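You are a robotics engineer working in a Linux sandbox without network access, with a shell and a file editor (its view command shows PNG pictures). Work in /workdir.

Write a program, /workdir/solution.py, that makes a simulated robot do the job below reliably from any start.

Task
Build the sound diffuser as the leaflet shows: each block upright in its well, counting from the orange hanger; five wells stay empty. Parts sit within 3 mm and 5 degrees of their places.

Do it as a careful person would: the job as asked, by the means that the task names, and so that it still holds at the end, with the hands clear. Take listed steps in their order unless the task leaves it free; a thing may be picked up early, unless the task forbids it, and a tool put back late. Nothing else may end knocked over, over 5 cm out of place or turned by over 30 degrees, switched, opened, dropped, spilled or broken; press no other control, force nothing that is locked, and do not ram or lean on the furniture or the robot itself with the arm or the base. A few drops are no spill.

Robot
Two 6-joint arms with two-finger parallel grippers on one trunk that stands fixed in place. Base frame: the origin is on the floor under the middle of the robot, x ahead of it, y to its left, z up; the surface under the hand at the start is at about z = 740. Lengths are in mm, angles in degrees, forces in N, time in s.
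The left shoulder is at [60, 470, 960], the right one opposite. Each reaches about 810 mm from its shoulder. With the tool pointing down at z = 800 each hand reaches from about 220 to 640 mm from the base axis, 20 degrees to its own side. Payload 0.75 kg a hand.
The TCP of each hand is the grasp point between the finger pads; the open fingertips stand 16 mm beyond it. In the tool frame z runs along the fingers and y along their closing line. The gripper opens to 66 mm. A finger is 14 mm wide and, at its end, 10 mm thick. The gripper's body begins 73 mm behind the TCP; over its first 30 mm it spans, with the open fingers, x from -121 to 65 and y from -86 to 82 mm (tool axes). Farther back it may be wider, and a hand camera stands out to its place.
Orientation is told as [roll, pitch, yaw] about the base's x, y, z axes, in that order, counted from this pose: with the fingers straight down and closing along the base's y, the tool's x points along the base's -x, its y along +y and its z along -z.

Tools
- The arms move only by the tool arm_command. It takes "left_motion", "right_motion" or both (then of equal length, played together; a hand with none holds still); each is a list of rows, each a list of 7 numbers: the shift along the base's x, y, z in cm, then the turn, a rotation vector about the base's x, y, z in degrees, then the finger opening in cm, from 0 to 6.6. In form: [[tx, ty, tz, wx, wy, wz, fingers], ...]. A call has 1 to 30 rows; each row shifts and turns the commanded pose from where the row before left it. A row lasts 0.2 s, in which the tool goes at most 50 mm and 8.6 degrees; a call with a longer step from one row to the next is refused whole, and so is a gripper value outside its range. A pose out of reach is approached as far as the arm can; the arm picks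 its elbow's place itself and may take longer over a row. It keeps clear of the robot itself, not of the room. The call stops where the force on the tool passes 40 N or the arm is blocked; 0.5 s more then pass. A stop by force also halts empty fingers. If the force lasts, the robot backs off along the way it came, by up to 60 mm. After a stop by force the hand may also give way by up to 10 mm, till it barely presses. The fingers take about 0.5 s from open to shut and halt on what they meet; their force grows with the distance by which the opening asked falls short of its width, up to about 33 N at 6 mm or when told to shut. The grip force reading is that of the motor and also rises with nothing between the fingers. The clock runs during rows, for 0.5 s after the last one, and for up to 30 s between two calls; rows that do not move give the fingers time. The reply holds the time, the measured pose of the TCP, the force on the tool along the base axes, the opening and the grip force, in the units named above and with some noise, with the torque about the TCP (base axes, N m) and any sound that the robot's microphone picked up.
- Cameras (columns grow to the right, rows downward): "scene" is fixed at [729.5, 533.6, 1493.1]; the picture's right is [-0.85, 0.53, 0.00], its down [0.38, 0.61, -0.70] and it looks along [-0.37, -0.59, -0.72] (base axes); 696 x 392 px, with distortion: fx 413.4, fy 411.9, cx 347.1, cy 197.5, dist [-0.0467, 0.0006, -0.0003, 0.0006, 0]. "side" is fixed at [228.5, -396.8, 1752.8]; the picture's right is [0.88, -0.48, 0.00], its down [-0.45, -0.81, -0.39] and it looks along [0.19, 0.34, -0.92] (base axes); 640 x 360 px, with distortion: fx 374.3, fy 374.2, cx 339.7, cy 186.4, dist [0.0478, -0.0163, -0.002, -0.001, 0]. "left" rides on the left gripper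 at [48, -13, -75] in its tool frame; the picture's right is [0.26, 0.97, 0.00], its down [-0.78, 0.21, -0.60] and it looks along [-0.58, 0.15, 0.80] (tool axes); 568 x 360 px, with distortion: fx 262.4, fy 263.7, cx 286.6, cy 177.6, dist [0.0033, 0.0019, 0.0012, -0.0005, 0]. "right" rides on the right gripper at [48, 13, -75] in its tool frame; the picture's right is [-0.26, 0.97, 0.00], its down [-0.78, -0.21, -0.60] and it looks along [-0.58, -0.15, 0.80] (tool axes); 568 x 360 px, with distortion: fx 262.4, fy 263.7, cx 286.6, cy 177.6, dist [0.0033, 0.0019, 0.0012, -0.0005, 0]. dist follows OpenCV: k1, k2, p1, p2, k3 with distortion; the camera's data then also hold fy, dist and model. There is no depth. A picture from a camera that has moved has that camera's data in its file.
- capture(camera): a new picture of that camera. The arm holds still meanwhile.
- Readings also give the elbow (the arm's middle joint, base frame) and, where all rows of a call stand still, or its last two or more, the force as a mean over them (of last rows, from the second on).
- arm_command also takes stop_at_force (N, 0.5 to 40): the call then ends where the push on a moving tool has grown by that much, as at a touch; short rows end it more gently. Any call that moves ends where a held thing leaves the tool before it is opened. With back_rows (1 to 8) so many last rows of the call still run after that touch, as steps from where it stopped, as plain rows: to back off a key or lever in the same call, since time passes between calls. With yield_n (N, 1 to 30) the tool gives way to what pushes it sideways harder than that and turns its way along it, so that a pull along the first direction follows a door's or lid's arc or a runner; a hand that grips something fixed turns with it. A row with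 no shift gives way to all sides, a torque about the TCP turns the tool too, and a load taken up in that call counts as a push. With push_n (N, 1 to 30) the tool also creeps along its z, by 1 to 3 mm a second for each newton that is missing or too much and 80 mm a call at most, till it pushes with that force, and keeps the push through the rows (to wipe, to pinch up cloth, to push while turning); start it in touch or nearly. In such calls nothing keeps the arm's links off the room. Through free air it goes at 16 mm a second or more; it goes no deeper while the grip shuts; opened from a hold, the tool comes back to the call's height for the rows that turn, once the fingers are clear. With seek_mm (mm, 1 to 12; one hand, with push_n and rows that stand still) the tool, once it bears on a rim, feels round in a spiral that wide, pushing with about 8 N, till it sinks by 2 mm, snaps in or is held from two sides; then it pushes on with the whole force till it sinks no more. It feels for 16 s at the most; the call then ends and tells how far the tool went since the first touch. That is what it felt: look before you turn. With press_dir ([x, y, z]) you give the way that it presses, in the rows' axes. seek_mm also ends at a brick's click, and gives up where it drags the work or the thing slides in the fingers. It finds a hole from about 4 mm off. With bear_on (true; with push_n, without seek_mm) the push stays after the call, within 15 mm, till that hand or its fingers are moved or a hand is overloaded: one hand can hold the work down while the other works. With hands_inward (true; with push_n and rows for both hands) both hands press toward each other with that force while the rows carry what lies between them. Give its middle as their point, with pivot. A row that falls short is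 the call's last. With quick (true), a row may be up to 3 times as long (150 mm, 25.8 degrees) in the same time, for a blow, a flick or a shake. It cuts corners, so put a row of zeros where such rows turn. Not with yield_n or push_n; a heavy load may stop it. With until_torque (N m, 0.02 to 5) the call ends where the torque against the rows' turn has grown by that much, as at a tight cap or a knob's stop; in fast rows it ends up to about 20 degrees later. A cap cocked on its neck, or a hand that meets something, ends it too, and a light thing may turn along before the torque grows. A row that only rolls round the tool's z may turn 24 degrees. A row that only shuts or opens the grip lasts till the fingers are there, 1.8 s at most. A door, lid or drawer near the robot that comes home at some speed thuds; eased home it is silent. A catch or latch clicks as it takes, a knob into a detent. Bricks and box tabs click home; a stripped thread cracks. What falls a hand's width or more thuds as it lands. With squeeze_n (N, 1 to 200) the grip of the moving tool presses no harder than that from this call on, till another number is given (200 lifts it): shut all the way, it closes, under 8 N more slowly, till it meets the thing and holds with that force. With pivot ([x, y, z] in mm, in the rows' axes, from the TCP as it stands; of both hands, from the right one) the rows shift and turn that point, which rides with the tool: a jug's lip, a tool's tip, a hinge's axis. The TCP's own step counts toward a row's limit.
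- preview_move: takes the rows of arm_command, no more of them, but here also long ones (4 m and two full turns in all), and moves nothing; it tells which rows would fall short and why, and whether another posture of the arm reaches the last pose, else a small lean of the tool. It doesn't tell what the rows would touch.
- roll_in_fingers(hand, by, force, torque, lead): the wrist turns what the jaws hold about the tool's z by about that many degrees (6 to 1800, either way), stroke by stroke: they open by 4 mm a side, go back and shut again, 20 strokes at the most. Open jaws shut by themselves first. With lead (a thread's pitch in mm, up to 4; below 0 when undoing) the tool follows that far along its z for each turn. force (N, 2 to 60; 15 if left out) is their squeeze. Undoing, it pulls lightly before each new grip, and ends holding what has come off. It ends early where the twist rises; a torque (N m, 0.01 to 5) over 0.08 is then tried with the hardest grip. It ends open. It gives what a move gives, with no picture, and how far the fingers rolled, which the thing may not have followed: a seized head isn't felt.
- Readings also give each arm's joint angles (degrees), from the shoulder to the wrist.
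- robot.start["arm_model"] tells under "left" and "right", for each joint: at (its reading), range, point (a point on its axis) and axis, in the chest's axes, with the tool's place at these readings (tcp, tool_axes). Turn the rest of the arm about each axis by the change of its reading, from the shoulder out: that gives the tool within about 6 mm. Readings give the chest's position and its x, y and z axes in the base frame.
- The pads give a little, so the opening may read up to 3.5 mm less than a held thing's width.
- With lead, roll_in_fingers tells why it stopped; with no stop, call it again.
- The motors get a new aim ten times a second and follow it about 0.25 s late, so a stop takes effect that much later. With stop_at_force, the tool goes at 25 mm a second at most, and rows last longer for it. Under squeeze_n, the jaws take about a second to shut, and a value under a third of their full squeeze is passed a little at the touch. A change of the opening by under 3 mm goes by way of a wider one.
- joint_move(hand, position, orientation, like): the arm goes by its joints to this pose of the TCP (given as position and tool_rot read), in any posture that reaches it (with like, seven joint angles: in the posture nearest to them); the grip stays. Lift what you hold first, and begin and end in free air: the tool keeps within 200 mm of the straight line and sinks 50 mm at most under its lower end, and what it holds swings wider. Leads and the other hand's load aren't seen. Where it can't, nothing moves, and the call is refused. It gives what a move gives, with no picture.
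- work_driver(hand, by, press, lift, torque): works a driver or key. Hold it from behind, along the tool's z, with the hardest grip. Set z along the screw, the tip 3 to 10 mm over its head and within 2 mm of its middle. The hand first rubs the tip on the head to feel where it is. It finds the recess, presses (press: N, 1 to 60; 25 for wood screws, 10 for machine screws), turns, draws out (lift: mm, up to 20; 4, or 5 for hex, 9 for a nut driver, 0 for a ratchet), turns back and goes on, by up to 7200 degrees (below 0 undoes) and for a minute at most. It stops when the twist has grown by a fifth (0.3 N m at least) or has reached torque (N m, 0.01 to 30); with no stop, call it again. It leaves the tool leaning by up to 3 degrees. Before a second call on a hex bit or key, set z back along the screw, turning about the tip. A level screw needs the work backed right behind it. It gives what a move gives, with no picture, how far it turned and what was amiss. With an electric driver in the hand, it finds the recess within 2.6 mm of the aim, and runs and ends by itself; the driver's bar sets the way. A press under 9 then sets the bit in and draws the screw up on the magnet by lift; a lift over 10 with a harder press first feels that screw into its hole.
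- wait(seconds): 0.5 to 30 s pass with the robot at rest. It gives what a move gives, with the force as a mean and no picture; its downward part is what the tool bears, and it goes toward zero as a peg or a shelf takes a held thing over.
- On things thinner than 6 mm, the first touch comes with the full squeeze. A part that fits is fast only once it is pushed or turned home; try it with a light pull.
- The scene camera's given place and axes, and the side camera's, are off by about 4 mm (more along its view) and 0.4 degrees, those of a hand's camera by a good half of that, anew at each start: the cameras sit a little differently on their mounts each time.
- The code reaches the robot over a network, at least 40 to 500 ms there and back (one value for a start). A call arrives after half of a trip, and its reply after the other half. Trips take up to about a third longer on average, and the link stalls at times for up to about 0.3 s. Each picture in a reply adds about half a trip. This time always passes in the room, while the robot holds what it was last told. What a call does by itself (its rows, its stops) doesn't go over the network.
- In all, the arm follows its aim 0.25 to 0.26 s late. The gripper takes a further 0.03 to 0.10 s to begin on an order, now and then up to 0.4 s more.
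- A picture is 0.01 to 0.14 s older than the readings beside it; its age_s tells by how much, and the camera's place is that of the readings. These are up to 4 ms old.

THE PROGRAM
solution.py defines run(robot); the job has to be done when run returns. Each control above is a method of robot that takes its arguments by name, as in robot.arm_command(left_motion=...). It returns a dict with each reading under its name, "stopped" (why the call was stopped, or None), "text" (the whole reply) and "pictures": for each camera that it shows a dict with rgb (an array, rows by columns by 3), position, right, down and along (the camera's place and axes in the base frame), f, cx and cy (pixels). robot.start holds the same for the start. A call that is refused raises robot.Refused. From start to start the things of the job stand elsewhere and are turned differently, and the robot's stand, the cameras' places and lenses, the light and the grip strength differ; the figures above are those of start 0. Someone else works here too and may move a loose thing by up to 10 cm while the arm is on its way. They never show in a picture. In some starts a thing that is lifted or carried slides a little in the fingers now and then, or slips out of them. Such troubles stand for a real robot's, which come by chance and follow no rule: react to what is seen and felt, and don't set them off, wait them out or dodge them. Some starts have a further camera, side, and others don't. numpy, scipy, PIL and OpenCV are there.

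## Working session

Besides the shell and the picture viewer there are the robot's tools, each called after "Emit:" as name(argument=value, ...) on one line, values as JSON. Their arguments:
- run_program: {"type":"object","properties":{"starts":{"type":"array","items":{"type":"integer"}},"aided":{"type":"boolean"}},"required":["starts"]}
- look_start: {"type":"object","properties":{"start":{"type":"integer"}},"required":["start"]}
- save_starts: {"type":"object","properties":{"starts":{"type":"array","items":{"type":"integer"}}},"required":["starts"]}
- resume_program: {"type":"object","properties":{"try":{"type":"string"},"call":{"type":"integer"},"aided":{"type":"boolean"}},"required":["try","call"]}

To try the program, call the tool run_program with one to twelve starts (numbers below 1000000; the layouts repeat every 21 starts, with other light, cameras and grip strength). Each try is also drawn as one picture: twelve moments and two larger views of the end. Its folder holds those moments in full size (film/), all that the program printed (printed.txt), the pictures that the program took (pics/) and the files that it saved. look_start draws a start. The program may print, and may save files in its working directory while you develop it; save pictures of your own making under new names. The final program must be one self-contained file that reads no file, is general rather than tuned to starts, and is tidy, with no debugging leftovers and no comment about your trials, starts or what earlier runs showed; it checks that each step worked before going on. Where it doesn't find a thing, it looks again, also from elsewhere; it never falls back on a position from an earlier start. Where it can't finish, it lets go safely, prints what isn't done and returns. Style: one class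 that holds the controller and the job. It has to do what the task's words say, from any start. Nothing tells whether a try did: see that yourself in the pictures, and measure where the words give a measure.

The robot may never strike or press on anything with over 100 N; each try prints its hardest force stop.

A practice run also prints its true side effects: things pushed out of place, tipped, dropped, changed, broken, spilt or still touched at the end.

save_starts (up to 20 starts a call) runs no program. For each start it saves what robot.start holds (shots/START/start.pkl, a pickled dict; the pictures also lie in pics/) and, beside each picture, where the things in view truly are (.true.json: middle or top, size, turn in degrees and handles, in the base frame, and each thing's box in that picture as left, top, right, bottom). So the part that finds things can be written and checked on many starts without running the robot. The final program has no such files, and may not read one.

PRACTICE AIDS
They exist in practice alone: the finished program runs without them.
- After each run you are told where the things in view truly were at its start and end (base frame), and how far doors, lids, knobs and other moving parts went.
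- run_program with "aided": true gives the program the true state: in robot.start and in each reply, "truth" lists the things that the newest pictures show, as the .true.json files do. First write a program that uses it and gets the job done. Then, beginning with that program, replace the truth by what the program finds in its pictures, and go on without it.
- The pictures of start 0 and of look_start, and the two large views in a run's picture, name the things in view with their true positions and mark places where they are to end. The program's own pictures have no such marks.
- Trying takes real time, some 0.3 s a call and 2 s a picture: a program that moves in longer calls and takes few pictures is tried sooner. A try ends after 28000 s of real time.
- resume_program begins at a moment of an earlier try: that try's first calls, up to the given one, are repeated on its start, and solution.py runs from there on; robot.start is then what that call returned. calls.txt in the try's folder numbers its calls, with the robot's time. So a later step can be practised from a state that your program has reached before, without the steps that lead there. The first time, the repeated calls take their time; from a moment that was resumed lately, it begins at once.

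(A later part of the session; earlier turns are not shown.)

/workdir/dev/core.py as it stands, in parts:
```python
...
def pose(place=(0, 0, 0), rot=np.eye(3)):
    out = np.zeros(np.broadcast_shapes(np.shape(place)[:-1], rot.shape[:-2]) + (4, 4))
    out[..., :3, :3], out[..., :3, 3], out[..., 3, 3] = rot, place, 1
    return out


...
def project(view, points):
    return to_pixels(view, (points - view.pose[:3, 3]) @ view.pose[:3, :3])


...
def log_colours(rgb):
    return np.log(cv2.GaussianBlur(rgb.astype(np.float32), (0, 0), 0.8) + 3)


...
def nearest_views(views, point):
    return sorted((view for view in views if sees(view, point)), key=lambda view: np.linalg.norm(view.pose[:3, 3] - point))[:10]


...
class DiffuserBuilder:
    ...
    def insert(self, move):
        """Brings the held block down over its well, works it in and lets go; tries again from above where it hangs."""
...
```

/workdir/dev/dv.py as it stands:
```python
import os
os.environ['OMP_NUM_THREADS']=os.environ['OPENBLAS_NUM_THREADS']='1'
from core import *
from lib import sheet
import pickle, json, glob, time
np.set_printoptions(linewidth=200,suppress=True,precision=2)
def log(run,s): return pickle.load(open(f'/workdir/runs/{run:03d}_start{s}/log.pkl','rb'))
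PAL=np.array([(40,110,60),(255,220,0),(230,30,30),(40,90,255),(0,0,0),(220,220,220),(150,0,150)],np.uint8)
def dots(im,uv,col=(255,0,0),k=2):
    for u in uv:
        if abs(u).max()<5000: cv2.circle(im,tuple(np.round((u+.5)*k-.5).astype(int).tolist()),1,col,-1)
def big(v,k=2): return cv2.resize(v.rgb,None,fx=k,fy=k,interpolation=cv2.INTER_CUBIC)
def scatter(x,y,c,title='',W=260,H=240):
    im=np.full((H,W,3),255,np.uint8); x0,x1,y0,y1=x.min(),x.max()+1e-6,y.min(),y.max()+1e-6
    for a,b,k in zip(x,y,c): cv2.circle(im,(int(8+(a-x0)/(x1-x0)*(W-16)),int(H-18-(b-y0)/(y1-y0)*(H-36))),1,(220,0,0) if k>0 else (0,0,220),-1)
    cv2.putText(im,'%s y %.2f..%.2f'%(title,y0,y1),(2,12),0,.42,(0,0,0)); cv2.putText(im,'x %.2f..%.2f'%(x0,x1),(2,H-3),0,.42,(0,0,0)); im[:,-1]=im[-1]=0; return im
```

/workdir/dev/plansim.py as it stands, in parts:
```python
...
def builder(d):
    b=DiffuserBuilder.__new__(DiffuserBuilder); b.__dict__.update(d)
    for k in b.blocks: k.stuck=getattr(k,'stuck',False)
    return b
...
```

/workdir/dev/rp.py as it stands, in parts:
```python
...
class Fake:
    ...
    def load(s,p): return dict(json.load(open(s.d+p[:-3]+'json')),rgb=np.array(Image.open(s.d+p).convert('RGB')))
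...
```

```bash
cd /workdir; sed -n 860,1230p solution.py
```

```text
            self.note_pose(arm, view.read @ inv(arm.mount))
            view.q, view.load = arm.q, self.load(arm)
            view.pose = self.camera(arm, arm.errors, view)
            view.tool = view.pose @ inv(self.mount(arm))
            mask = np.zeros(rgb.shape[:2], np.uint8)
            for side in (-1, 1):
                paint(mask, view, carry(view.tool, (FINGER + [0, arm.gap / 2, 0]) * [1, side, 1]), 1)
            margin = 9 if len(arm.sightings) > 5 else 25
            view.labels[cv2.dilate(mask, np.ones((margin, margin), np.uint8)) > 0] = HIDDEN
        view.labels[:3] = view.labels[-3:] = view.labels[:, :3] = view.labels[:, -3:] = HIDDEN
        return view

    @staticmethod
    def mount(arm):
        return arm.mount @ twist_pose(arm.errors[15:])

    @staticmethod
    def camera(arm, errors, view):
        return correction(arm.shoulder, errors, view.q, view.load) @ view.read @ twist_pose(errors[15:])

    def look_at(self, arm, target, yaw, tilt, height, across=0.0):
        """A picture with the target above the fingertips, from the given height of the TCP or as near as the arm gets."""
        tool = self.above(arm, pose((*arm.shoulder[:2], height), tool_rot(yaw, tilt)))
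        eye = tool @ self.mount(arm)
        sight = eye[:3, :3] @ [0, -0.3, 1] + across * tool[:3, 1]
        tool[:2, 3] += target[:2] - eye[:2, 3] - sight[:2] * (target[2] - eye[2, 3]) / sight[2]
        home = arm.shoulder[:2] + [260, 120 * arm.side] + tool[:2, 2] * HAND
        for _ in range(40):
            if np.isfinite(self.strain(arm, tool)) and self.headroom(arm, tool) > -1:
                self.travel(arm, tool)
                return self.picture(arm.name)
            tool[:2, 3] += 0.04 * (home - tool[:2, 3])
        return None

    def sight_frame(self, arm, view):
        """Finds the lattice in a hand's picture and refines the arm's errors with it; tells if it did."""
        nudges = arm.errors + 0.01 * np.eye(len(arm.errors))
        slope = np.array([pose_twist(inv(self.frame) @ self.camera(arm, errors, view) @ inv(view.pose) @ self.frame)
                          for errors in nudges]).T / 0.01
        steps = jacobian(arm.shoulder, view.q, self.frame)
        noise = 0.03 ** 2 * steps @ steps.T + np.diag([0.1] * 3 + [0.02] * 3) ** 2
        doubt = slope @ arm.error_cov @ slope.T + noise
        for attempt in range(4):
            start, spread = self.frame, [2.0] * 3 + [0.7] * 3
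            if attempt:
                start = search_lattice(view, self.frame, 2 * doubt + np.diag([2] * 3 + [0.1] * 3), [], self.rng)
            if attempt or len(arm.sightings) < 6:
                spread = [8.0] * 3 + [4.0] * 3
            fit = fit_lattice(view, start, spread, [])
            miss = pose_twist(inv(self.frame) @ fit.pose)
            if (fit.matched > max(50, 0.75 * fit.shown) and miss @ np.linalg.solve(doubt + fit.cov, miss) < 6 ** 2
                    and frame_outline_fits(view, fit.pose, [])):
                weight = np.linalg.inv(np.linalg.cholesky(fit.cov + noise))
                arm.sightings.append((view.q, view.load, view.read, inv(view.pose) @ fit.pose, weight))
                self.solve_errors(arm)
                return True
        return False

    def solve_errors(self, arm):
        q, load, read, seen, weight = (np.array(column) for column in zip(*arm.sightings))
        views = Record(q=q, load=load, read=read)

        def misses(errors):
            miss = pose_twist(inv(self.frame) @ self.camera(arm, errors, views) @ seen)
            return np.r_[(weight @ miss[..., None]).ravel(), errors / ERROR_SPREAD]

        best = least_squares(misses, arm.errors, x_scale=ERROR_SPREAD, loss='soft_l1' if len(q) > 3 else 'linear',
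                             f_scale=2, ftol=1e-4)
        arm.errors, arm.error_cov = best.x, np.linalg.inv(best.jac.T @ best.jac)

    def calibrate(self, arm, stray):
        """Looks at the empty frame from many postures, varied by up to stray degrees; returns the views."""
        arm.errors, arm.error_cov, arm.sightings = 0 * arm.errors, np.diag(ERROR_SPREAD ** 2), []
        views = []
        for yaw, tilt, height in CALIBRATION + stray * self.rng.uniform(-1, 1, (len(CALIBRATION), 3)) * [1, 0.4, 1]:
            view = self.look_at(arm, self.frame[:3, 3], yaw * arm.side, tilt, height)
            if view is not None:
                self.sight_frame(arm, view)
                views.append(view)
        if len(arm.sightings) < 8:
            raise RuntimeError(f'the {arm.name} camera saw too little of the frame')
        for view in views:
            view.pose = self.camera(arm, arm.errors, view)
        return views

    def find_frame(self, outward):
        """The empty frame's rough pose from the fixed cameras, with the hands parked that much farther out."""
        for arm in self.arms_in_turn():
            self.park(arm, outward)
        views = [self.picture(name) for name in self.mat_colours if name not in self.arms]
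        return max(map(frame_from_above, views), key=lambda match: match[0])[1]

    def set_up(self):
        """Finds the frame, calibrates both arms on it and surveys the table; a second time, from other postures."""
        stray = 0 if self.frame is None else self.rng.uniform(5, 15)
        self.frame = self.find_frame(10 * stray)
        views = [self.calibrate(arm, stray) for arm in self.arms.values()]
        if abs(pose_twist(inv(self.frame) @ self.find_frame(10 * stray))).max() > 12:
            raise RuntimeError('the frame was moved while the arms were calibrated on it')
        ways = self.frame @ SYMMETRIES[:4]
        hangers = carry(ways, FRAME_PARTS['orange'] + box_corners((4, 13, 0)) + [0, 0, 11])
        scores = np.minimum(*(orangeness(own, hangers) for own in views))
        if scores.max() < 0.15:
            raise RuntimeError("the hands' cameras do not both show the hanger")
        self.frame = ways[scores.argmax()]
        self.survey(sum(views, []))

    def put_frame(self, frame):
        """Takes a new pose of the frame, and of the blocks in it."""
        for block in self.placed():
            block.pose = frame @ inv(self.frame) @ block.pose
        self.frame = frame

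    def track_frame(self, view, search):
        """Follows the loose frame, which a touch may shift, in a hand's picture; tells if it showed clearly."""
        before = self.frame
        if search:
            self.put_frame(search_lattice(view, before, np.diag([50, 50, 0.1, 0.01, 0.01, 10]) ** 2, self.placed(), self.rng))
        fit = fit_lattice(view, self.frame, (3, 3, 0.01, 0.001, 0.001, 1.5), self.blocks)
        self.put_frame(fit.pose)
        if (fit.matched > max(25, 0.6 * fit.shown) and fit.cov[0, 0] + fit.cov[1, 1] < 0.7 ** 2
                and frame_outline_fits(view, self.frame, self.blocks)):
            return True
        self.put_frame(before)
        return False

    def locate_frame(self, arm):
        """Looks at the frame from one posture after another until it is found."""
        for attempt, (yaw, tilt, across) in enumerate(GLANCES):
            view = self.look_at(arm, self.frame[:3, 3], yaw * arm.side, tilt, 930 if attempt < 2 else 1020, across * arm.side)
            if view is not None:
                if arm.held is not None:
                    self.check_grip(arm, view)
                if self.track_frame(view, search=False) or self.track_frame(view, search=True):
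                    return
        raise RuntimeError('the frame is not to be seen')

    def placed(self):
        return [block for block in self.blocks if block.well is not None]

    def loose(self):
        return [block for block in self.blocks if block.well is None and not block.stuck]

    def fixed(self):
        return [block for block in self.blocks if block.well is not None or block.stuck]

    def others(self, block):
        return [other for other in self.blocks if other is not block]

    def frame_parts(self):
        return [Record(colour=colour, pose=self.frame @ pose(centre)) for colour, centre in FRAME_PARTS.items()]

    def around(self, block=None):
        """The bodies that may hide a block."""
        return self.others(block) + self.frame_parts()

    def well_of(self, colour, seen):
        """The well of its colour in which a block with this pose is seated, or None."""
        local = inv(self.frame) @ seen
        for well in WELLS[colour]:
            if abs(local - in_well(well, colour))[:3, 3].max() < 4 and abs(local[2, 2]) > np.cos(np.radians(7)):
                return well
        return None

    def off_frame(self, points):
        """How far outside the frame's walls these points are."""
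        return abs((points - self.frame[:3, 3]) @ self.frame[:3, :2]).max(-1) - half_size('white')[0]

    def look_round(self):
        """Pictures of the whole table from both hands, from other postures each time."""
        views, stray = [], 0 if self.mat is None else 30
        for arm in self.arms_in_turn():
            for ahead, aside, yaw, tilt in SURVEY + stray * self.rng.uniform(-1, 1, (len(SURVEY), 4)) * [1, 1, 0.6, 0.2]:
                target = np.array([self.frame[0, 3] + ahead, self.frame[1, 3] / 2 - arm.side * aside, TABLE])
                views.append(self.look_at(arm, target, yaw * arm.side, tilt, 1030))
        return [view for view in views if view is not None]

    def survey(self, views):
        """Finds the loose blocks anew, and looks again while some are missing."""
        self.blocks = self.placed()
        for _ in range(3):
            views = views + self.look_round()
            self.map_table(views)
            self.find_blocks(views)
            self.map_room(views)
            if not any(map(self.missing, HEIGHT)):
                return
            views = []

    def missing(self, colour):
        return len(WELLS[colour]) - sum(block.colour == colour for block in self.blocks)

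    def map_table(self, views):
        """Maps where the mat is bare, and the slope of the leaflet and whatever else stands on it behind the frame."""
        bare = sum(sample(view.labels, project(view, GRID), HIDDEN) == MAT for view in views) >= 2
        self.mat = bare if self.mat is None else bare | self.mat
        behind = (GRID[..., 0] > self.frame[0, 3] + 170) & (self.mat.sum(0) > 20)
        covered = cv2.morphologyEx(np.uint8(behind & ~self.mat), cv2.MORPH_OPEN, disc(36))
        self.ground = TABLE + covered * np.minimum(1.6 * CELL * np.cumsum(covered, 0), 280)

    def ground_labels(self, view, points):
        """The labels that a picture shows at points of the table, where the blocks and the frame do not hide them."""
        cover = np.zeros(view.labels.shape, np.uint8)
        for body in self.around():
            paint(cover, view, corners_of(body), 1)
        labels = np.where(cv2.dilate(cover, np.ones((7, 7), np.uint8)), np.uint8(HIDDEN), view.labels)
        return sample(labels, project(view, points), HIDDEN)

    def map_room(self, views):
        """Maps how far each place of the mat is from its border and from things that are no part of the job."""
        labels = np.array([self.ground_labels(view, GRID) for view in views])
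        self.votes = 0.3 * self.votes + (labels == MAT).sum(0) - 1.5 * ((labels != MAT) & (labels != HIDDEN)).sum(0)
        taken = self.off_frame(GRID) < 24
        for block in self.blocks:
            taken |= np.linalg.norm(GRID[..., :2] - block.pose[:2, 3], axis=2) < 34
        self.votes[taken] = np.maximum(self.votes[taken], 1)
        self.room = CELL * cv2.distanceTransform(np.uint8(self.votes > 0), cv2.DIST_L2, 5)

    def find_blocks(self, views):
        """Finds the missing blocks: first those that stand on the table, then any that have fallen."""
        hull = cv2.fillConvexPoly(np.zeros(self.mat.shape, np.uint8), cv2.convexHull(cv2.findNonZero(np.uint8(self.mat))), 1)
        free = (cv2.dilate(hull, disc(16)) > 0) & (self.off_frame(GRID) > 0)
        self.accept(views, [find_standing(views, colour, place, self.around())
                            for colour, height in HEIGHT.items() if self.missing(colour)
                            for place in likely_places(views, colour, (5, height / 2, height - 4), free, 8)])
        for colour in filter(self.missing, HEIGHT):
            rest = [Record(**{**vars(view), 'labels': view.labels.copy()}) for view in views]
            for view, block in product(rest, self.blocks):
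                if block.colour == colour:
                    paint(view.labels, view, corners_of(block), HIDDEN)
            places = list(likely_places(rest, colour, (8, 28), free, 5))
            for top in {RIM, *(RIM - DEPTH + HEIGHT[block.colour] for block in self.placed())}:
                places += likely_places(rest, colour, (top - TABLE + 6, top - TABLE + 17), self.off_frame(GRID) < 25, 3)
            self.accept(views, [find_fallen(rest, colour, place, self.around(), self.rng) for place in places])

    def accept(self, views, candidates):
        """Takes up those of the candidate blocks that the pictures bear out, the best first."""
        for block in sorted(candidates, key=lambda block: 3 * block.votes[1] - block.votes[0]):
            block = fitted(block.colour, block.pose, block.spread, nearest_views(views, block.pose[:3, 3]), self.around())
            core = carry(block.pose, box_corners(half_size(block.colour) - 10))
            apart = all((abs(carry(inv(other.pose), core)) > half_size(other.colour)).any(1).all() for other in self.blocks)
            if apart and block.votes[0] > 100 + 3 * block.votes[1] and self.missing(block.colour):
                block.well = self.well_of(block.colour, block.pose)
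                self.blocks.append(block)

    def check_room(self, view, place):
        """Checks that nothing new has come to the table round a place."""
        labels = self.ground_labels(view, GRID[(self.room > 10) & (np.linalg.norm(GRID[..., :2] - place[:2], axis=2) < 130)])
        if ((labels != MAT) & (labels != HIDDEN)).sum() > 80:
            raise RuntimeError('something on the table has been moved')

    def inspect(self):
        """Looks into the frame from above and notes which wells hold their blocks, the tall ones first."""
        self.locate_frame(self.arms_in_turn()[0])
        views = [self.look_at(arm, self.frame[:3, 3] + (ahead, -arm.side * aside, 0), yaw * arm.side, tilt, 970)
                 for arm in self.arms_in_turn() for ahead, aside, yaw, tilt in INSPECTION]
        views = [view for view in views if view is not None]
        for colour in reversed(HEIGHT):
            for well in WELLS[colour]:
                rest = [block for block in self.placed() if block.well != well]
                block = Record(colour=colour, well=well, pose=self.frame @ in_well(well, colour), spread=SEATED, stuck=False)
                fit = fit_block(block, SEATED, views, rest + self.frame_parts(), (4,))
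                if fit.shown > 30:
                    self.blocks = rest + [block] * bool(fit.sure and self.well_of(colour, fit.pose) == well)

    # ----------------------------------------------------------------------------------------------- planning

    def open_wells(self, colour):
        filled = [block.well for block in self.placed()]
        return [well for well in WELLS[colour] if well not in filled]

    @staticmethod
    def block_gaps(tools, parts, blocks):
        return box_gaps(tools, parts, np.array([block.pose for block in blocks]).reshape(-1, 4, 4),
                        np.array([half_size(block.colour) for block in blocks]).reshape(-1, 3))

    def grip_costs(self, tools, fixed, movable=(), opening=AJAR):
        """What it costs to grip or let go with the tool at these poses, given by place and hold: by place, arm and hold."""
        if len(tools) > 1 and tools[..., 0, 0].size > BATCH:
            return np.concatenate([self.grip_costs(half, fixed, movable, opening) for half in np.array_split(tools, 2)])
        costs = np.stack([np.maximum(self.strain(arm, tools), self.strain(arm, raised(tools, 90)))
                          for arm in self.arms.values()], 1)
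        able = np.isfinite(costs).any(1)
        tools, fixed = tools[able], [*fixed, *self.frame_parts(), Record(colour='grey', pose=pose(STAND))]
        hand = hand_parts(opening)
        points = carry(tools, hand.reshape(-1, 3))
        least = np.c_[(points[..., 2] - on_map(self.ground, points)).min(1), self.block_gaps(tools, hand, fixed)].min(1)
        gaps, tilt = self.block_gaps(tools, hand, movable), -np.arcsin(np.clip(tools[:, 2, 0], -1, 1))
        crowding = np.zeros(able.shape)
        crowding[able] = (np.where(least > 2.5, 0.3 * np.exp(-abs(least) / 6), np.inf)
                          + np.where(gaps > 3, 0.3 * np.exp(-abs(gaps) / 6), BLOCKER_COST).sum(1)
                          + BLOCKER_COST * ((points[..., 2] < TABLE + 14) & (on_map(self.room, points) < 12)).any(1)
                          + np.where(tilt < 0, 1.5, 0.4) * tilt ** 2)
        return costs + crowding[:, None]

    def pick_costs(self, block, fixed, holds=None):
        """The poses that a block can be made to take between the fingers, with the finger openings and costs."""
        holds = grasp(block.colour, TILTS) if holds is None else holds
        movable = [other for other in self.others(block) if not any(other is body for body in fixed)]
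        ways = np.array([way for way in block.pose @ SYMMETRIES if abs(way[2, 1]) < 0.75 and (way @ holds)[:, 2, 2].min() <= 0])
        pivots = carry(ways, holds[:, :3, 3] * [0, 0, 1])
        pick = Record(block=block, holds=holds, movable=movable, poses=[], openings=[], costs=[])
        for skew in SKEWS if self.off_frame(block.pose[:3, 3]) > 0 else SKEWS[:1]:
            deeper = pose(np.outer(ways[:, 2, 2], (0.3 * abs(skew), 0, 0)))
            turned = pose(pivots, spin(2, skew)) @ pose(-pivots) @ (ways @ deeper)[:, None]
            tools, opening = turned @ holds, min(AJAR + abs(skew) / 2, OPEN)
            astride = self.block_gaps(tools.reshape(-1, 4, 4), hand_parts(opening), [block]).reshape(len(ways), -1) > 3
            turning = np.where(astride, SKEW_COST * abs(skew) * np.where(tools[..., 2, 2] < -0.72, 10, 1), np.inf)
            pick.poses += list(turned)
            pick.openings += [opening] * len(ways)
            pick.costs += list(self.grip_costs(tools, fixed, movable, opening) + turning[:, None])
        pick.costs = np.array(pick.costs)
        return pick

    def well_costs(self, well, colour, fixed, movable=()):
        """What it costs to fill a well, by quarter turn, leading corner, arm and tilt."""
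        holds, quarters = grasp(colour, TILTS), np.arange(4)[:, None]
        upright = self.grip_costs(self.frame @ in_well(well, colour, quarters) @ holds, fixed, movable)
        stands = {block.well: HEIGHT[block.colour] - DEPTH for block in fixed}
        costs = np.stack([upright, upright], 1)
        for hand, arm in enumerate(self.arms.values()):
            for index, corner in enumerate(self.leading_corners(arm)):
                tools = self.frame @ in_well(well, colour, quarters, corner, 0, 0, LEAN) @ holds
                brushed = sum((stands.get(tuple(well - step), 0) / 70) ** 3 for step in np.diag(corner))
                snagged = SNAG_COST * self.snags[well, arm.name, tuple(corner)]
                costs[:, index, hand] += 0.5 * self.strain(arm, tools) + brushed + snagged
        return costs

    def leading_corners(self, arm):
        """The two corners of a well toward which the arm can slide a block by turning its waist alone."""
        x, y, _ = carry(inv(self.frame), [arm.shoulder])[0]
        return np.sign([(y, -x), (-y, x)]).astype(int)

    def next_well(self, colour):
        """The well that the other blocks of its colour would hinder most."""
        wells = self.open_wells(colour)

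        def cost_as_last(well):
            fixed = [Record(colour=colour, well=other, pose=self.frame @ in_well(other, colour))
                     for other in wells if other != well]
            return self.well_costs(well, colour, self.placed() + fixed).min()

        while len(wells) > 1:
            wells.remove(min(wells, key=cost_as_last))
        return wells[0]

    def spot_costs(self, colour, holds, count, lying=False):
        """Random bare spots for a block, each as four poses, and what they cost with these holds."""
        rest = spin(1, 90.0 * lying)
        extent = abs(rest) @ half_size(colour)
        radius = np.hypot(*extent[:2])
        places = GRID[(self.room > radius + 15) & (self.off_frame(GRID) > radius + 7) & (self.ground < TABLE + 1)
                      & (abs(GRID[..., 1]) < 450) & (GRID[..., 0] < self.frame[0, 3] + 130)] + [0, 0, extent[2]]
        for block in self.blocks:
            away = np.linalg.norm(places[:, :2] - block.pose[:2, 3], axis=1)
            places = places[away > radius + 12 + np.linalg.norm((corners_of(block) - block.pose[:3, 3])[:, :2], axis=1).max()]
        if not len(places):
            raise RuntimeError('the table has no bare spot')
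        central = np.exp(-abs(places[:, 1]) / 130)
        places = self.rng.choice(places, count, p=central / central.sum())
        poses = pose(places[:, None], spin(2, self.rng.uniform(0, 90, (count, 1)) + 90 * np.arange(4)) @ rest)
        return poses, self.grip_costs(poses.reshape(-1, 1, 4, 4) @ holds, self.blocks).reshape(count, 4, len(SIDE), -1)

    def cheapest(self, picks, onward):
        """The best first move, given what it costs to go on from each arm and hold."""
        pick = min(picks, key=lambda pick: (pick.costs + onward).min())
        way, hand, hold = np.unravel_index((pick.costs + onward).argmin(), pick.costs.shape)
        return Record(block=pick.block, start=pick.poses[way][hold], opening=pick.openings[way], hold=pick.holds[hold],
                      arm=list(self.arms.values())[hand], grip=(hand, hold), cost=(pick.costs + onward).min(),
                      movable=pick.movable, well=None)
```

```bash
cd /workdir; sed -n 1230,1605p solution.py
```

```text
    def plan_move(self):
        """The next move: of a block that lies awkwardly, or else toward a well of the first colour that is left."""
        awkward = [block for block in self.loose() if block.spread == FALLEN]
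        if awkward:
            return self.aside(max(awkward, key=lambda block: block.pose[2, 3]), [])
        colour = min((block.colour for block in self.loose()), key=HEIGHT.get)
        move = self.toward_well(colour, self.next_well(colour))
        if np.isinf(move.cost):
            return self.aside(move.block, [])
        if move.well is not None:
            fixed, filled = self.fixed(), Record(colour=colour, pose=move.end)
            for block in self.loose():
                if block is not move.block and self.off_frame(block.pose[:3, 3]) < 180:
                    if self.pick_costs(block, fixed + [filled]).costs.min() > self.pick_costs(block, fixed).costs.min() + 1.5:
                        ahead = self.aside(block, [move])
                        return ahead if np.isfinite(ahead.cost) else self.unblocked(move, [])
        return self.unblocked(move, [])

    def toward_well(self, colour, well):
        """The best move toward filling a well: straight into it, or to a spot on the way."""
        picks = [self.pick_costs(block, self.fixed()) for block in self.loose() if block.colour == colour]
        entries = self.well_costs(well, colour, self.fixed(), self.loose())
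        walled_in = np.isinf(entries.min())
        if walled_in:
            entries = self.well_costs(well, colour, [], self.blocks)
        if np.isinf(entries.min()):
            raise RuntimeError(f'no arm reaches a well for {colour}')
        move = self.cheapest(picks, entries.min((0, 1)))
        quarter, corner = np.unravel_index(entries[(..., *move.grip)].argmin(), (4, 2))
        move.well, move.quarter, move.corner = well, quarter, self.leading_corners(move.arm)[corner]
        move.end = self.frame @ in_well(well, colour, quarter)
        if walled_in:
            move.movable = self.others(move.block)
        for count, bearable in ((120, RELAY_COST), (400, 2.2 * RELAY_COST), (2000, 6 * RELAY_COST)):
            if move.cost > bearable:
                spots, costs = self.spot_costs(colour, grasp(colour, TILTS), count)
                onward = entries.min((0, 1))
                for _ in range(2):
                    relays = costs + RELAY_COST + (costs + onward).min((1, 2, 3), keepdims=True)
                    onward = np.minimum(onward, relays.min((0, 1)))
                relay = self.cheapest(picks, relays.min((0, 1)))
                if relay.cost < move.cost:
                    move = relay
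                    move.end = spots.reshape(-1, 4, 4)[relays[(..., *move.grip)].argmin()]
        return move

    def unblocked(self, move, waiting):
        """The move itself or, if another block is in its way, the move that takes that block aside."""
        gaps = self.block_gaps(np.array([move.start, move.end]) @ move.hold, hand_parts(move.opening), move.movable).min(0)
        return self.aside(move.movable[gaps.argmin()], waiting + [move]) if np.isfinite(move.cost) and (gaps <= 3).any() else move

    def aside(self, block, waiting):
        """A move of a block to a spot where it hinders none of the waiting moves.

        Where it cannot be stood up, it is carried as it lies, or else swept.
        Where the blocks in the frame bar all that, some of them come out first.
        """
        kept = [other for other in self.others(block) if other.stuck] + [move.block for move in waiting]
        for fixed in ([other for other in self.others(block) if other.well is not None] + kept, kept):
            move = self.to_spot(self.pick_costs(block, fixed), waiting, lying=False)
            if move.cost > 3 * RELAY_COST:
                holds, risks = lying_grasps(block.colour)
                best = np.argsort(self.pick_costs(block, fixed, holds).costs.min((0, 1)) + risks)[:12]
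                pick = self.pick_costs(block, fixed, holds[best])
                pick.costs += risks[best] + 2 * RELAY_COST
                move = min(move, self.to_spot(pick, waiting, lying=True), key=lambda move: move.cost)
            if move.cost > SWEEP_COST and self.off_frame(block.pose[:3, 3]) > 0 and block.pose[2, 3] < TABLE + 30:
                move = min([move, *self.sweeps(block, fixed, pick.movable)], key=lambda move: move.cost)
            if np.isfinite(move.cost):
                break
            block.spread = FALLEN if block.well is None else block.spread
        return self.unblocked(move, waiting)

    def remoteness(self, block, poses):
        """How far a block at these poses is from lying within easy reach and clear of the frame."""
        stretch = np.min([np.linalg.norm(poses[:, :2, 3] - arm.shoulder[:2], axis=1) for arm in self.arms.values()], 0)
        clearance = self.off_frame(carry(poses, box_corners(half_size(block.colour)))).min(1)
        return np.maximum(stretch - 570, 0) + np.maximum(25 - clearance, 0)

    def sweeps(self, block, fixed, movable):
        """Moves in which the shut fingertips push a block over the table to where it is easier to grip."""
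        choices = product(range(-90, 91, 15), (0, 30, 42, 52, 60, 68), range(10, 50, 6), (12, 22))
        yaw, tilt, behind, depth = np.array(list(choices)).T
        corners, outline = corners_of(block), box_corners(half_size(block.colour))
        for way in spin(2, np.arange(0, 360, 20))[:, :, 0]:
            path = pose(np.outer(np.arange(0, 101, 10), way)) @ block.pose
            gaps = self.block_gaps(path, outline[None], self.around(block)).min(1)
            room = on_map(self.room, carry(path, outline)).min(1)
            free = np.logical_and.accumulate((gaps >= min(gaps[0], 8) - 1) & (room >= min(room[0], 12)))
            gains = np.where(free, -self.remoteness(block, path) + self.remoteness(block, path[:1]), 0)
            face = (half_size(block.colour) / (abs(way @ block.pose[:3, :3]) + 1e-9)).min()
            tips = np.c_[block.pose[:2, 3] - np.outer(face + behind, way[:2]), corners[:, 2].max() - depth]
            holds = inv(block.pose) @ pose(tips, tool_rot(yaw, tilt)) @ pose((0, 0, -16))
            holds = holds[abs(self.block_gaps(block.pose @ holds, hand_parts(0), [block])[:, 0] - 5.5) < 2.5]
            if gains.max() > 8 and len(holds):
                costs = np.maximum.accumulate(self.grip_costs(path[:, None] @ holds, fixed, movable, 0))
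                costs += np.where(gains > 8, SWEEP_COST - gains / 25, np.inf)[:, None, None]
                end, hand, hold = np.unravel_index(costs.argmin(), costs.shape)
                yield Record(block=block, start=block.pose, end=path[end], opening=0.0, arm=list(self.arms.values())[hand],
                             hold=holds[hold], cost=costs.min(), movable=movable, well=None)

    def to_spot(self, pick, waiting, lying):
        """The best move to a spot that is out of the way, and from which a block that is laid down can be stood up."""
        colour = pick.block.colour
        tools = np.reshape([end @ move.hold for move in waiting for end in (move.start, move.end)], (-1, 4, 4))
        spots, costs = self.spot_costs(colour, pick.holds, 300, lying)
        spots, costs = spots.reshape(-1, 4, 4), costs.reshape(-1, *costs.shape[2:])
        hinders = (box_gaps(tools, hand_parts(AJAR), spots, np.tile(half_size(colour), (len(spots), 1))) < 15).any(0)
        onward = np.where(hinders, np.inf, np.exp(-self.off_frame(spots[:, :3, 3]) / 80))
        if lying:
            holds = np.r_[grasp(colour, np.arange(35, 56, 5)), SYMMETRIES[2] @ grasp(colour, np.arange(-50, -34, 5))]
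            upright = self.spot_costs(colour, holds, 500)[1].min((0, 1))
            onward += np.minimum((self.grip_costs(spots[:, None] @ holds, self.blocks) + upright).min((1, 2)), SWEEP_COST)
        costs += onward[:, None, None]
        move = self.cheapest([pick], costs.min(0))
        move.end = spots[costs[(..., *move.grip)].argmin()]
        return move

    # ----------------------------------------------------------------------------------------------- handling

    def confirm(self, arm, block, spread):
        """Checks in a close picture that a block is where it should be; returns its pose."""
        views = [self.picture(arm.name)]
        fit = max((fit_block(block, spread, views, self.around(block), reaches) for reaches in ((12, 6, 3), ())),
                  key=lambda fit: fit.sure + fit.matched / (fit.shown + 3))
        shift = pose_twist(inv(block.pose) @ fit.pose)
        if not fit.sure or abs(shift).max() > 15:
            raise RuntimeError(f'a {block.colour} block is not where it should be')
        return fit.pose

    def firm_hold(self, move):
        """The planned hold or, on the way to the table, a deeper one if there is room and reach for it."""
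        depths = np.arange(0, 7 if move.well is None and move.end[2, 2] > 0.5 else 1, 2)
        holds = move.hold @ pose(np.outer(depths, (0, 0, 1)))
        costs = self.grip_costs(np.array([[move.start], [move.end]]) @ holds, self.others(move.block), opening=move.opening)
        return holds[(costs[:, move.grip[0]].sum(0) - 0.12 * depths).argmin()]

    def pick(self, move):
        """Grips a block and finds how it lies in the hand."""
        arm, block, hold = move.arm, move.block, self.firm_hold(move)
        squared = inv(block.pose) @ move.start
        arm.opening = move.opening
        self.travel(arm, self.above(arm, move.start @ hold))
        self.check_room(self.picture(arm.name), move.start[:3, 3])
        self.glide(arm, raised(move.start @ hold, 34), step=15)
        block.pose = self.confirm(arm, block, block.spread) @ squared
        self.settle(arm, block.pose @ hold, (0, 0, 0), 2.0, step=6, tries=4)
        miss = (self.tool(arm) - block.pose @ hold)[:3, 3]
        if np.linalg.norm(miss) > 4:
            raise RuntimeError(f'the fingers did not get down beside the {block.colour} block')
        if miss[2] > 1.5:
            self.shift(arm, (0, 0, -miss[2]))
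        self.set_fingers(arm, SHUT)
        if not self.holds(arm):
            raise RuntimeError(f'the fingers did not close on the {block.colour} block')
        view = self.picture(arm.name)
        lies = pose_twist(inv(hold @ inv(view.tool) @ block.pose))
        block.pose = block.pose @ twist_pose(lies * [0, 1, 0, 1, 0, 1])
        fit = fit_held(block, GRIPPED, view, self.around(block), self.rng)
        arm.held, arm.grip, block.well = block, inv(view.tool) @ fit.pose, None

    @staticmethod
    def holds(arm):
        return abs(arm.gap - WIDTH + 1) < 2.5

    def check_grip(self, arm, view):
        """Checks that the block is still in the hand, and follows it if it has slid; tells if it has."""
        block = arm.held
        if not self.holds(arm):
            raise RuntimeError(f'the {block.colour} block has slipped out of the fingers')
        fit = fit_held(block, HELD, view, self.around(block), self.rng)
        if fit.sure:
            block.pose, arm.grip = fit.pose, inv(view.tool) @ fit.pose
        return fit.sure and fit.slide > 2

    def release(self, arm, rest, spread):
        """Lets go of a block that should come to rest at this pose; returns the pose that it is seen to have."""
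        block, arm.held = arm.held, None
        self.set_fingers(arm, AJAR)
        block.pose, block.spread = rest, spread
        self.glide(arm, raised(self.tool(arm), 34), step=8)
        return self.confirm(arm, block, spread)

    def set_down(self, arm, spot):
        """Puts the held block on the table."""
        block = arm.held
        self.travel(arm, self.above(arm, spot @ inv(arm.grip)))
        view = self.picture(arm.name)
        self.check_grip(arm, view)
        self.check_room(view, spot[:3, 3])
        for _ in range(3):
            self.settle(arm, raised(spot @ inv(arm.grip), 10), arm.grip[:3, 3], 2.5, step=12, tries=2)
            if not self.check_grip(arm, self.picture(arm.name)):
                break
        for _ in range(3):
            height = corners_of(block)[:, 2].min() - TABLE
            if height > 0.5 and arm.force[2] < 9:
                self.shift(arm, (0, 0, -height - 1.5))
        block.pose = self.release(arm, spot, STANDING if spot[2, 2] > 0.5 else FALLEN)

    def sweep(self, move):
        """Pushes a block over the table with the shut fingertips, and looks where it has got to."""
        arm, block, start = move.arm, move.block, move.start @ move.hold
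        arm.opening = AJAR
        self.travel(arm, self.above(arm, start))
        self.check_room(self.picture(arm.name), move.start[:3, 3])
        self.confirm(arm, block, block.spread)
        self.set_fingers(arm, move.opening)
        self.glide(arm, raised(start, 34), step=15)
        self.settle(arm, start, (0, 0, 0), 2.5, step=6, tries=3)
        self.glide(arm, move.end @ move.hold, step=5, learn=0)
        self.glide(arm, self.above(arm, self.tool(arm)), learn=0)
        self.set_fingers(arm, AJAR)
        self.survey([])

    def insert(self, move):
        """Brings the held block down over its well, works it in and lets go; tries again from above where it hangs."""
        arm, block = move.arm, move.block
        neighbours = [other for other in self.placed() if abs(np.subtract(other.well, move.well)).max() == 1]
        beside = max((HEIGHT[other.colour] - DEPTH for other in neighbours), default=10)
        for attempt in range(10):
            if attempt % 2 == 0:
                self.locate_frame(arm)
                self.travel(arm, self.above(arm, self.entry(move, 0, 0, 0)))
            for _ in range(4):
                self.settle(arm, self.entry(move, 0, -beside - 12, 0), arm.grip[:3, 3], 2.0, step=12, tries=3)
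                if not self.check_grip(arm, self.picture(arm.name)):
                    break
            if self.descend(move, beside) and self.dip(move) and self.work_in(move):
                block.well = move.well
                seen = self.release(arm, self.frame @ in_well(move.well, block.colour, move.quarter), SEATED)
                if self.well_of(block.colour, seen) is None:
                    raise RuntimeError(f'the {block.colour} block is not seated')
                return
            self.glide(arm, self.entry(move, 0, min(self.tip(move)[1] - 5, -14), 0), learn=0)
        self.snags[move.well, arm.name, tuple(move.corner)] += 1
        raise RuntimeError(f'the {block.colour} block did not go into its well')

    def entry(self, move, back, depth, lean):
        """The tool's pose for a pose of the held block at its well."""
        held = in_well(move.well, move.block.colour, move.quarter, move.corner, back, depth, lean)
        return self.frame @ held @ inv(move.arm.grip)

    def tip(self, move):
        """How far back from its place the held block's leading corner is, along both walls, and how deep under the rim."""
        seat = in_well(move.well, move.block.colour, move.quarter)
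        place = seat[:3, 3] + np.r_[move.corner, -1] * half_size(move.block.colour)
        now = carry(inv(self.frame) @ move.block.pose @ inv(seat), [place])[0]
        return (place - now)[:2] * move.corner, -now[2]

    def descend(self, move, beside):
        """Takes the held block down between its neighbours, which stand that high; tells if it met nothing."""
        for height in (beside - 20, 14) if beside > 50 else (14,):
            self.glide(move.arm, self.entry(move, 0, -height, 0), learn=0.15)
            if -self.tip(move)[1] > height + 6 and move.arm.force[2] > 7:
                return False
        return True

    def slide_way(self, move):
        """The ways along both walls toward the well's leading corner, and how a turn of the waist divides between them."""
        ahead = self.frame[:3, :2] * move.corner
        return ahead, abs(spin(2, move.arm.q[0] + 90)[:, 0] @ ahead)

    def dip(self, move):
        """Leans the block and dips its leading corner into the well; tells if it is in."""
        arm, (ahead, shares) = move.arm, self.slide_way(move)
        aim = SET_BACK + 2 * (shares - 0.7)
        self.glide(arm, self.entry(move, aim + 2 * shares, -14, LEAN), self.entry(move, aim + 0.5 * shares, -8, LEAN), step=4)
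        for _ in range(6):
            back, depth = self.tip(move)
            if abs(back - aim).max() > 1.0 and depth < -1 and arm.force[2] < 9:
                self.shift(arm, np.clip(ahead @ (back - aim), -2.5, 2.5) + (0, 0, max((depth + 2) / 3, -1.5)))
        turned = pose_twist(self.tool(arm) @ inv(self.entry(move, 0, 0, LEAN)))[3:]
        if abs(self.tip(move)[0] - aim).max() > 1.6 or (abs(turned) > [1.6, 1.6, 0.9]).any():
            return False
        for _ in range(4):
            depth = self.tip(move)[1]
            if depth < DIP - 0.6 and arm.force[2] < 7:
                self.shift(arm, (0, 0, depth - DIP))
        return self.tip(move)[1] > DIP - 1.5

    def work_in(self, move):
        """Slides the dipped corner into the well's corner, then lowers and rights the block; tells if it is in."""
        arm, (ahead, shares) = move.arm, self.slide_way(move)
        back = self.tip(move)[0]
        self.wriggle(arm, ahead @ shares * (back @ shares + 5) - (0, 0, 1), 1.3 * ahead @ (back - back @ shares * shares))
        for _ in range(3):
            back, depth = self.tip(move)
            if 1 < depth < DEPTH - 4.2 and abs(back).max() < 4 and arm.force[2] < 9:
                self.wriggle(arm, ahead @ shares + (0, 0, max(depth - DEPTH + 2, -5)), ahead @ np.clip(back - 1, 0, 2))
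        if self.tip(move)[1] < DEPTH - 5:
            return False
        self.glide(arm, self.entry(move, 0, DEPTH - 1, 0.5), learn=0)
        return self.tip(move)[1] > DEPTH - 5.5

    # ------------------------------------------------------------------------------------------------ the job

    def fill(self):
        """Fills the wells colour by colour, with all blocks that can be had."""
        for _ in range(MOVES):
            if not self.loose():
                return
            move = self.plan_move()
            if np.isinf(move.cost):
                print(f'No arm can move the {move.block.colour} block at {move.block.pose[:2, 3].round()}.')
                move.block.stuck = True
                continue
            if move.opening == 0:
                self.sweep(move)
            elif move.well is None:
                self.pick(move)
                self.set_down(move.arm, move.end)
            else:
                self.pick(move)
                self.insert(move)
        raise RuntimeError('the moves make no progress')

    def any_spot(self, arm, hand):
        """A spot for the block that an arm holds, upright if its grip allows."""
        for lying in (False, True):
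            spots, costs = self.spot_costs(arm.held.colour, inv(arm.grip)[None], 400, lying)
            if np.isfinite(costs[:, :, hand].min()):
                return spots.reshape(-1, 4, 4)[costs[:, :, hand].argmin()]
        raise RuntimeError(f'there is no spot for the {arm.held.colour} block')

    def free_hands(self):
        """Draws the hands back after a trouble, and puts a block that is still held on the table."""
        for hand, arm in enumerate(self.arms.values()):
            if arm.command is not None and not arm.parked:
                self.set_fingers(arm, SHUT if arm.held is not None else max(arm.opening, AJAR + 6))
                if arm.held is not None and not self.holds(arm):
                    self.blocks, arm.held, arm.opening = self.others(arm.held), None, AJAR
                self.glide(arm, raised(self.above(arm, self.tool(arm)), 10), learn=0)
                self.park(arm)
            if arm.held is not None:
                self.set_down(arm, self.any_spot(arm, hand))

    def build(self):
        """Does the job; after a trouble it looks at everything anew and goes on from there."""
        done, passes = False, 0
        for _ in range(ROUNDS):
            try:
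                self.free_hands()
                if self.mat is None:
                    self.set_up()
                else:
                    self.inspect()
                    self.survey([])
                self.fill()
                self.inspect()
                done, passes = not any(map(self.open_wells, HEIGHT)), passes + 1
            except (RuntimeError, self.robot.Refused) as trouble:
                print(f'Trouble: {trouble}.')
            if done or passes == PASSES:
                break
        self.finish()
        if done:
            print('The diffuser is complete.')
        else:
            print('Not done: these wells (row, column) are not filled:', {colour: self.open_wells(colour) for colour in HEIGHT})

    def finish(self):
        """Leaves both hands empty and clear of the table."""
        for _ in range(3):
            try:
                self.free_hands()
                for arm in self.arms.values():
                    self.park(arm)
                return
            except (RuntimeError, self.robot.Refused) as trouble:
                print(f'Trouble: {trouble}.')


def run(robot):
    DiffuserBuilder(robot).build()
```

```bash
cd /workdir; cat dev/rp.py dev/ed.py dev/build.py; cat dev/plansim.py | head -40; cat runs/033_start76/printed.txt; ls runs/033_start76 runs/033_start84
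```

```text
from dv import *
import os,json,dbg,core
from PIL import Image
class Fake:
    def __init__(s,run):
        s.d=f'/workdir/runs/{run}/pics/'; P=sorted((p for p in os.listdir(s.d) if p.endswith('png')),key=lambda p:int(p.split('_')[0]))
        s.list=[p for p in P if not p.startswith('000')]; s.i=0
        s.start={'pictures':{p[4:-4]:s.load(p) for p in P if p.startswith('000')}}
    def load(s,p): return dict(json.load(open(s.d+p[:-3]+'json')),rgb=np.array(Image.open(s.d+p).convert('RGB')))
    def capture(s,camera):
        p=s.list[s.i]; s.i+=1; assert p.endswith(camera+'.png'),(p,camera); s.last=p
        return {'pictures':{camera:s.load(p)}}
def make(run,mounts):
    R=Fake(run)
    class B(DiffuserBuilder):
        def note(s,arm,reply): arm.gap=66; arm.read=camera_pose(reply['pictures'][arm.name])@inv(mounts[arm.name]); arm.q=backward(arm.shoulder,arm.read)
        def note_pose(s,arm,read): arm.read=read; arm.q=backward(arm.shoulder,read)
        def travel(s,arm,tool):
            for o in s.arms.values(): o.parked=o is not arm
        def park(s,arm,outward=0): arm.parked=True
        def picture(s,name):
            v=DiffuserBuilder.picture(s,name); v.file=R.last; return v
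    return B(R),R
d,_=dbg.undump('../runs/031_start60/survey_0094.pkl'); MOUNTS={n:a.mount for n,a in d['arms'].items()}
if __name__=='__main__':
    b,R=make(sys.argv[1],MOUNTS)
    def survey(views):
        views=views+b.look_round(); b.map_table(views); b.find_blocks(views); b.map_room(views)
        print([sum(k.colour==c for k in b.blocks) for c in HEIGHT],R.i)
        pickle.dump(({k:v for k,v in vars(b).items() if k not in('robot','survey')},views,R.i),open(f'/tmp/{sys.argv[1]}.pkl','wb'))
    b.survey=survey; b.set_up()
def sub(p,*pairs):
    p='/workdir/dev/src/'+{'a':'a_geometry','b':'b_vision','c':'c_class','d':'d_job'}[p]+'.py'; s=open(p).read()
    for a,b in zip(pairs[::2],pairs[1::2]):
        assert s.count(a)==1,(p,s.count(a),a); s=s.replace(a,b)
    open(p,'w').write(s)
def cut(p,start,end,new):
    p='/workdir/dev/src/'+{'a':'a_geometry','b':'b_vision','c':'c_class','d':'d_job'}[p]+'.py'; s=open(p).read()
    assert s.count(start)==1,(start,s.count(start)); a=s.index(start); b=s.index(end,a+1) if end else len(s)
    open(p,'w').write(s[:a]+new+s[b:])
import glob,sys
src=''.join(open(f).read() for f in sorted(glob.glob('/workdir/dev/src/*.py')))
dev=src.replace('from collections import Counter',"import sys; sys.path.insert(0,'/workdir/dev')\nfrom dbg import trace, keep, dump, servo, Tape\nfrom collections import Counter",1).replace('DiffuserBuilder(robot).build()','DiffuserBuilder(Tape(robot)).build()')
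open('/workdir/dev/core.py','w').write(dev)
if 'dev' in sys.argv: open('/workdir/solution.py','w').write(dev)
if 'final' in sys.argv:
    out=''.join(l for l in src.splitlines(True) if '#DBG' not in l)
    while '\n\n\n ' in out: out=out.replace('\n\n\n ','\n\n ')
    open('/workdir/solution.py','w').write(out)
from dv import *
from dbg import undump
import core
def builder(d):
    b=DiffuserBuilder.__new__(DiffuserBuilder); b.__dict__.update(d)
    for k in b.blocks: k.stuck=getattr(k,'stuck',False)
    return b
def simulate(b,verbose=False,until=None):
    t0=time.process_time(); n=0; out=[]
    while b.loose() and n<60:
        if until and until(): break
        try: m=b.plan_move()
        except RuntimeError as e: out.append('FAIL '+str(e)); break
        if np.isinf(m.cost): m.block.stuck=True; out.append('STUCK'); continue
        n+=1; T=m.start@m.hold
        out.append('%s%s%s>%s(%.1f)'%(m.block.colour[:3],'*'*(m.block.well is not None),'' if m.opening==54 else '~%d'%m.opening,'S' if m.opening==0 else 'W' if m.well else 'T' if m.end[2,2]>.5 else 'L',m.cost))
        if verbose: print(out[-1],m.arm.name,'tilt %.0f'%-np.degrees(np.arcsin(T[2,0])),m.start[:2,3].round(),m.well or m.end[:2,3].round())
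        m.block.pose=m.end; m.block.well=m.well; m.block.spread=STANDING if m.end[2,2]>.5 else FALLEN
    return out,time.process_time()-t0
Trouble: a red block is not where it should be.
Trouble: the left arm fell short: stopped in row 9 (left hand): the held thing left the tool; the commanded pose is now the measured one.
Trouble: the left arm fell short: stopped in row 10 (left hand): the held thing left the tool; the commanded pose is now the measured one.
Trouble: something on the table has been moved.
Trouble: something on the table has been moved.
Trouble: something on the table has been moved.
Trouble: something on the table has been moved.
Trouble: something on the table has been moved.
Trouble: something on the table has been moved.
Trouble: something on the table has been moved.
Trouble: something on the table has been moved.
Trouble: something on the table has been moved.
Trouble: something on the table has been moved.
Trouble: the left arm fell short: out of reach.
Trouble: a black block is not where it should be.
No arm can move the black block at [611.  67.].
Trouble: something on the table has been moved.
Trouble: a black block is not where it should be.
Trouble: a black block is not where it should be.
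Trouble: a black block is not where it should be.
Trouble: a black block is not where it should be.
Not done: these wells (row, column) are not filled: {'yellow': [(0, 4)], 'red': [(1, 4)], 'blue': [(1, 2), (2, 4)], 'black': [(0, 3), (2, 0), (3, 4)]}
runs/033_start76:
calls.txt
film
film.png
pics
printed.txt
solution.py

runs/033_start84:
calls.txt
film
film.png
pics
printed.txt
solution.py
```

```bash
cd /workdir/dev; cat > /tmp/y84.py <<'E'
import sys; sys.path.insert(0,'/workdir/dev')
from dv import *
from plansim import builder
d,views,i=pickle.load(open('/tmp/033_start84.pkl','rb')); b=builder(d)
print([(k.colour,k.pose[:2,3].round()) for k in b.blocks if k.colour=='yellow'])
pal=np.array([[0,120,0],[255,255,0],[255,0,0],[0,0,255],[0,0,0],[200,200,200],[255,0,255]],np.uint8)
rows=[]
for P in ((343,197,755),(642,191,755)):
    P=np.array(P,float); top=[];bot=[]
    for v in nearest_views(views,P)[:10]:
        px=project(v,P[None])[0].round().astype(int)
        cut=lambda im: cv2.resize(cv2.copyMakeBorder(im,50,50,50,50,cv2.BORDER_CONSTANT)[px[1]:px[1]+100,px[0]:px[0]+100],(160,160),interpolation=cv2.INTER_NEAREST)
        top.append(cut(v.rgb)); bot.append(cut(pal[v.labels]))
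        mat=np.median(np.concatenate(b.mat_colours[v.name]),0)
        c=(log_colours(v.rgb)-mat)[px[1],px[0]]; print(v.name,v.file,v.rgb[px[1],px[0]],'light %.2f red %.2f blue %.2f'%(c[1],c[0]-c[1],c[2]-c[1]),np.exp(mat).round())
    while len(top)<10: top.append(top[0]*0); bot.append(top[0]*0)
    rows+= [np.hstack(top),np.hstack(bot)]
cv2.imwrite('/workdir/dev/z.png',np.vstack(rows)[...,::-1])
E
python /tmp/y84.py
```

```text
[('yellow', array([549.,  78.])), ('yellow', array([ 304., -111.])), ('yellow', array([468., 130.]))]
left 009_left.png [255 253 151] light 0.65 red 0.10 blue -0.25 [121. 134. 103.]
left 012_left.png [255 251 139] light 0.63 red 0.12 blue -0.33 [121. 134. 103.]
left 014_left.png [254 254 143] light 0.65 red 0.10 blue -0.29 [121. 134. 103.]
left 086_left.png [253 254 162] light 0.65 red 0.09 blue -0.18 [121. 134. 103.]
left 081_left.png [253 254 179] light 0.65 red 0.10 blue -0.08 [121. 134. 103.]
left 083_left.png [255 254 156] light 0.65 red 0.10 blue -0.22 [121. 134. 103.]
right 067_right.png [18 12  8] light -2.07 red 0.48 blue -0.01 [102. 116.  91.]
left 078_left.png [255 255 149] light 0.65 red 0.10 blue -0.28 [121. 134. 103.]
right 065_right.png [115  88  20] light -0.15 red 0.35 blue -0.81 [102. 116.  91.]
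right 062_right.png [138 110  29] light 0.05 red 0.33 blue -0.85 [102. 116.  91.]
left 034_left.png [106 146 188] light 0.12 red -0.21 blue 0.50 [121. 134. 103.]
left 090_left.png [254 218 105] light 0.50 red 0.25 blue -0.46 [121. 134. 103.]
left 019_left.png [37 33 27] light -1.36 red 0.21 blue 0.06 [121. 134. 103.]
left 095_left.png [255 249 145] light 0.63 red 0.12 blue -0.28 [121. 134. 103.]
left 088_left.png [52 45 36] light -1.08 red 0.23 blue 0.04 [121. 134. 103.]
left 093_left.png [252 246 136] light 0.63 red 0.11 blue -0.31 [121. 134. 103.]
left 009_left.png [22 17 13] light -1.85 red 0.30 blue 0.01 [121. 134. 103.]
right 052_right.png [16 13 10] light -2.00 red 0.31 blue 0.01 [102. 116.  91.]
left 012_left.png [96 94 66] light -0.06 red 0.10 blue -0.03 [121. 134. 103.]
left 014_left.png [255 255 135] light 0.57 red 0.14 blue -0.42 [121. 134. 103.]
```

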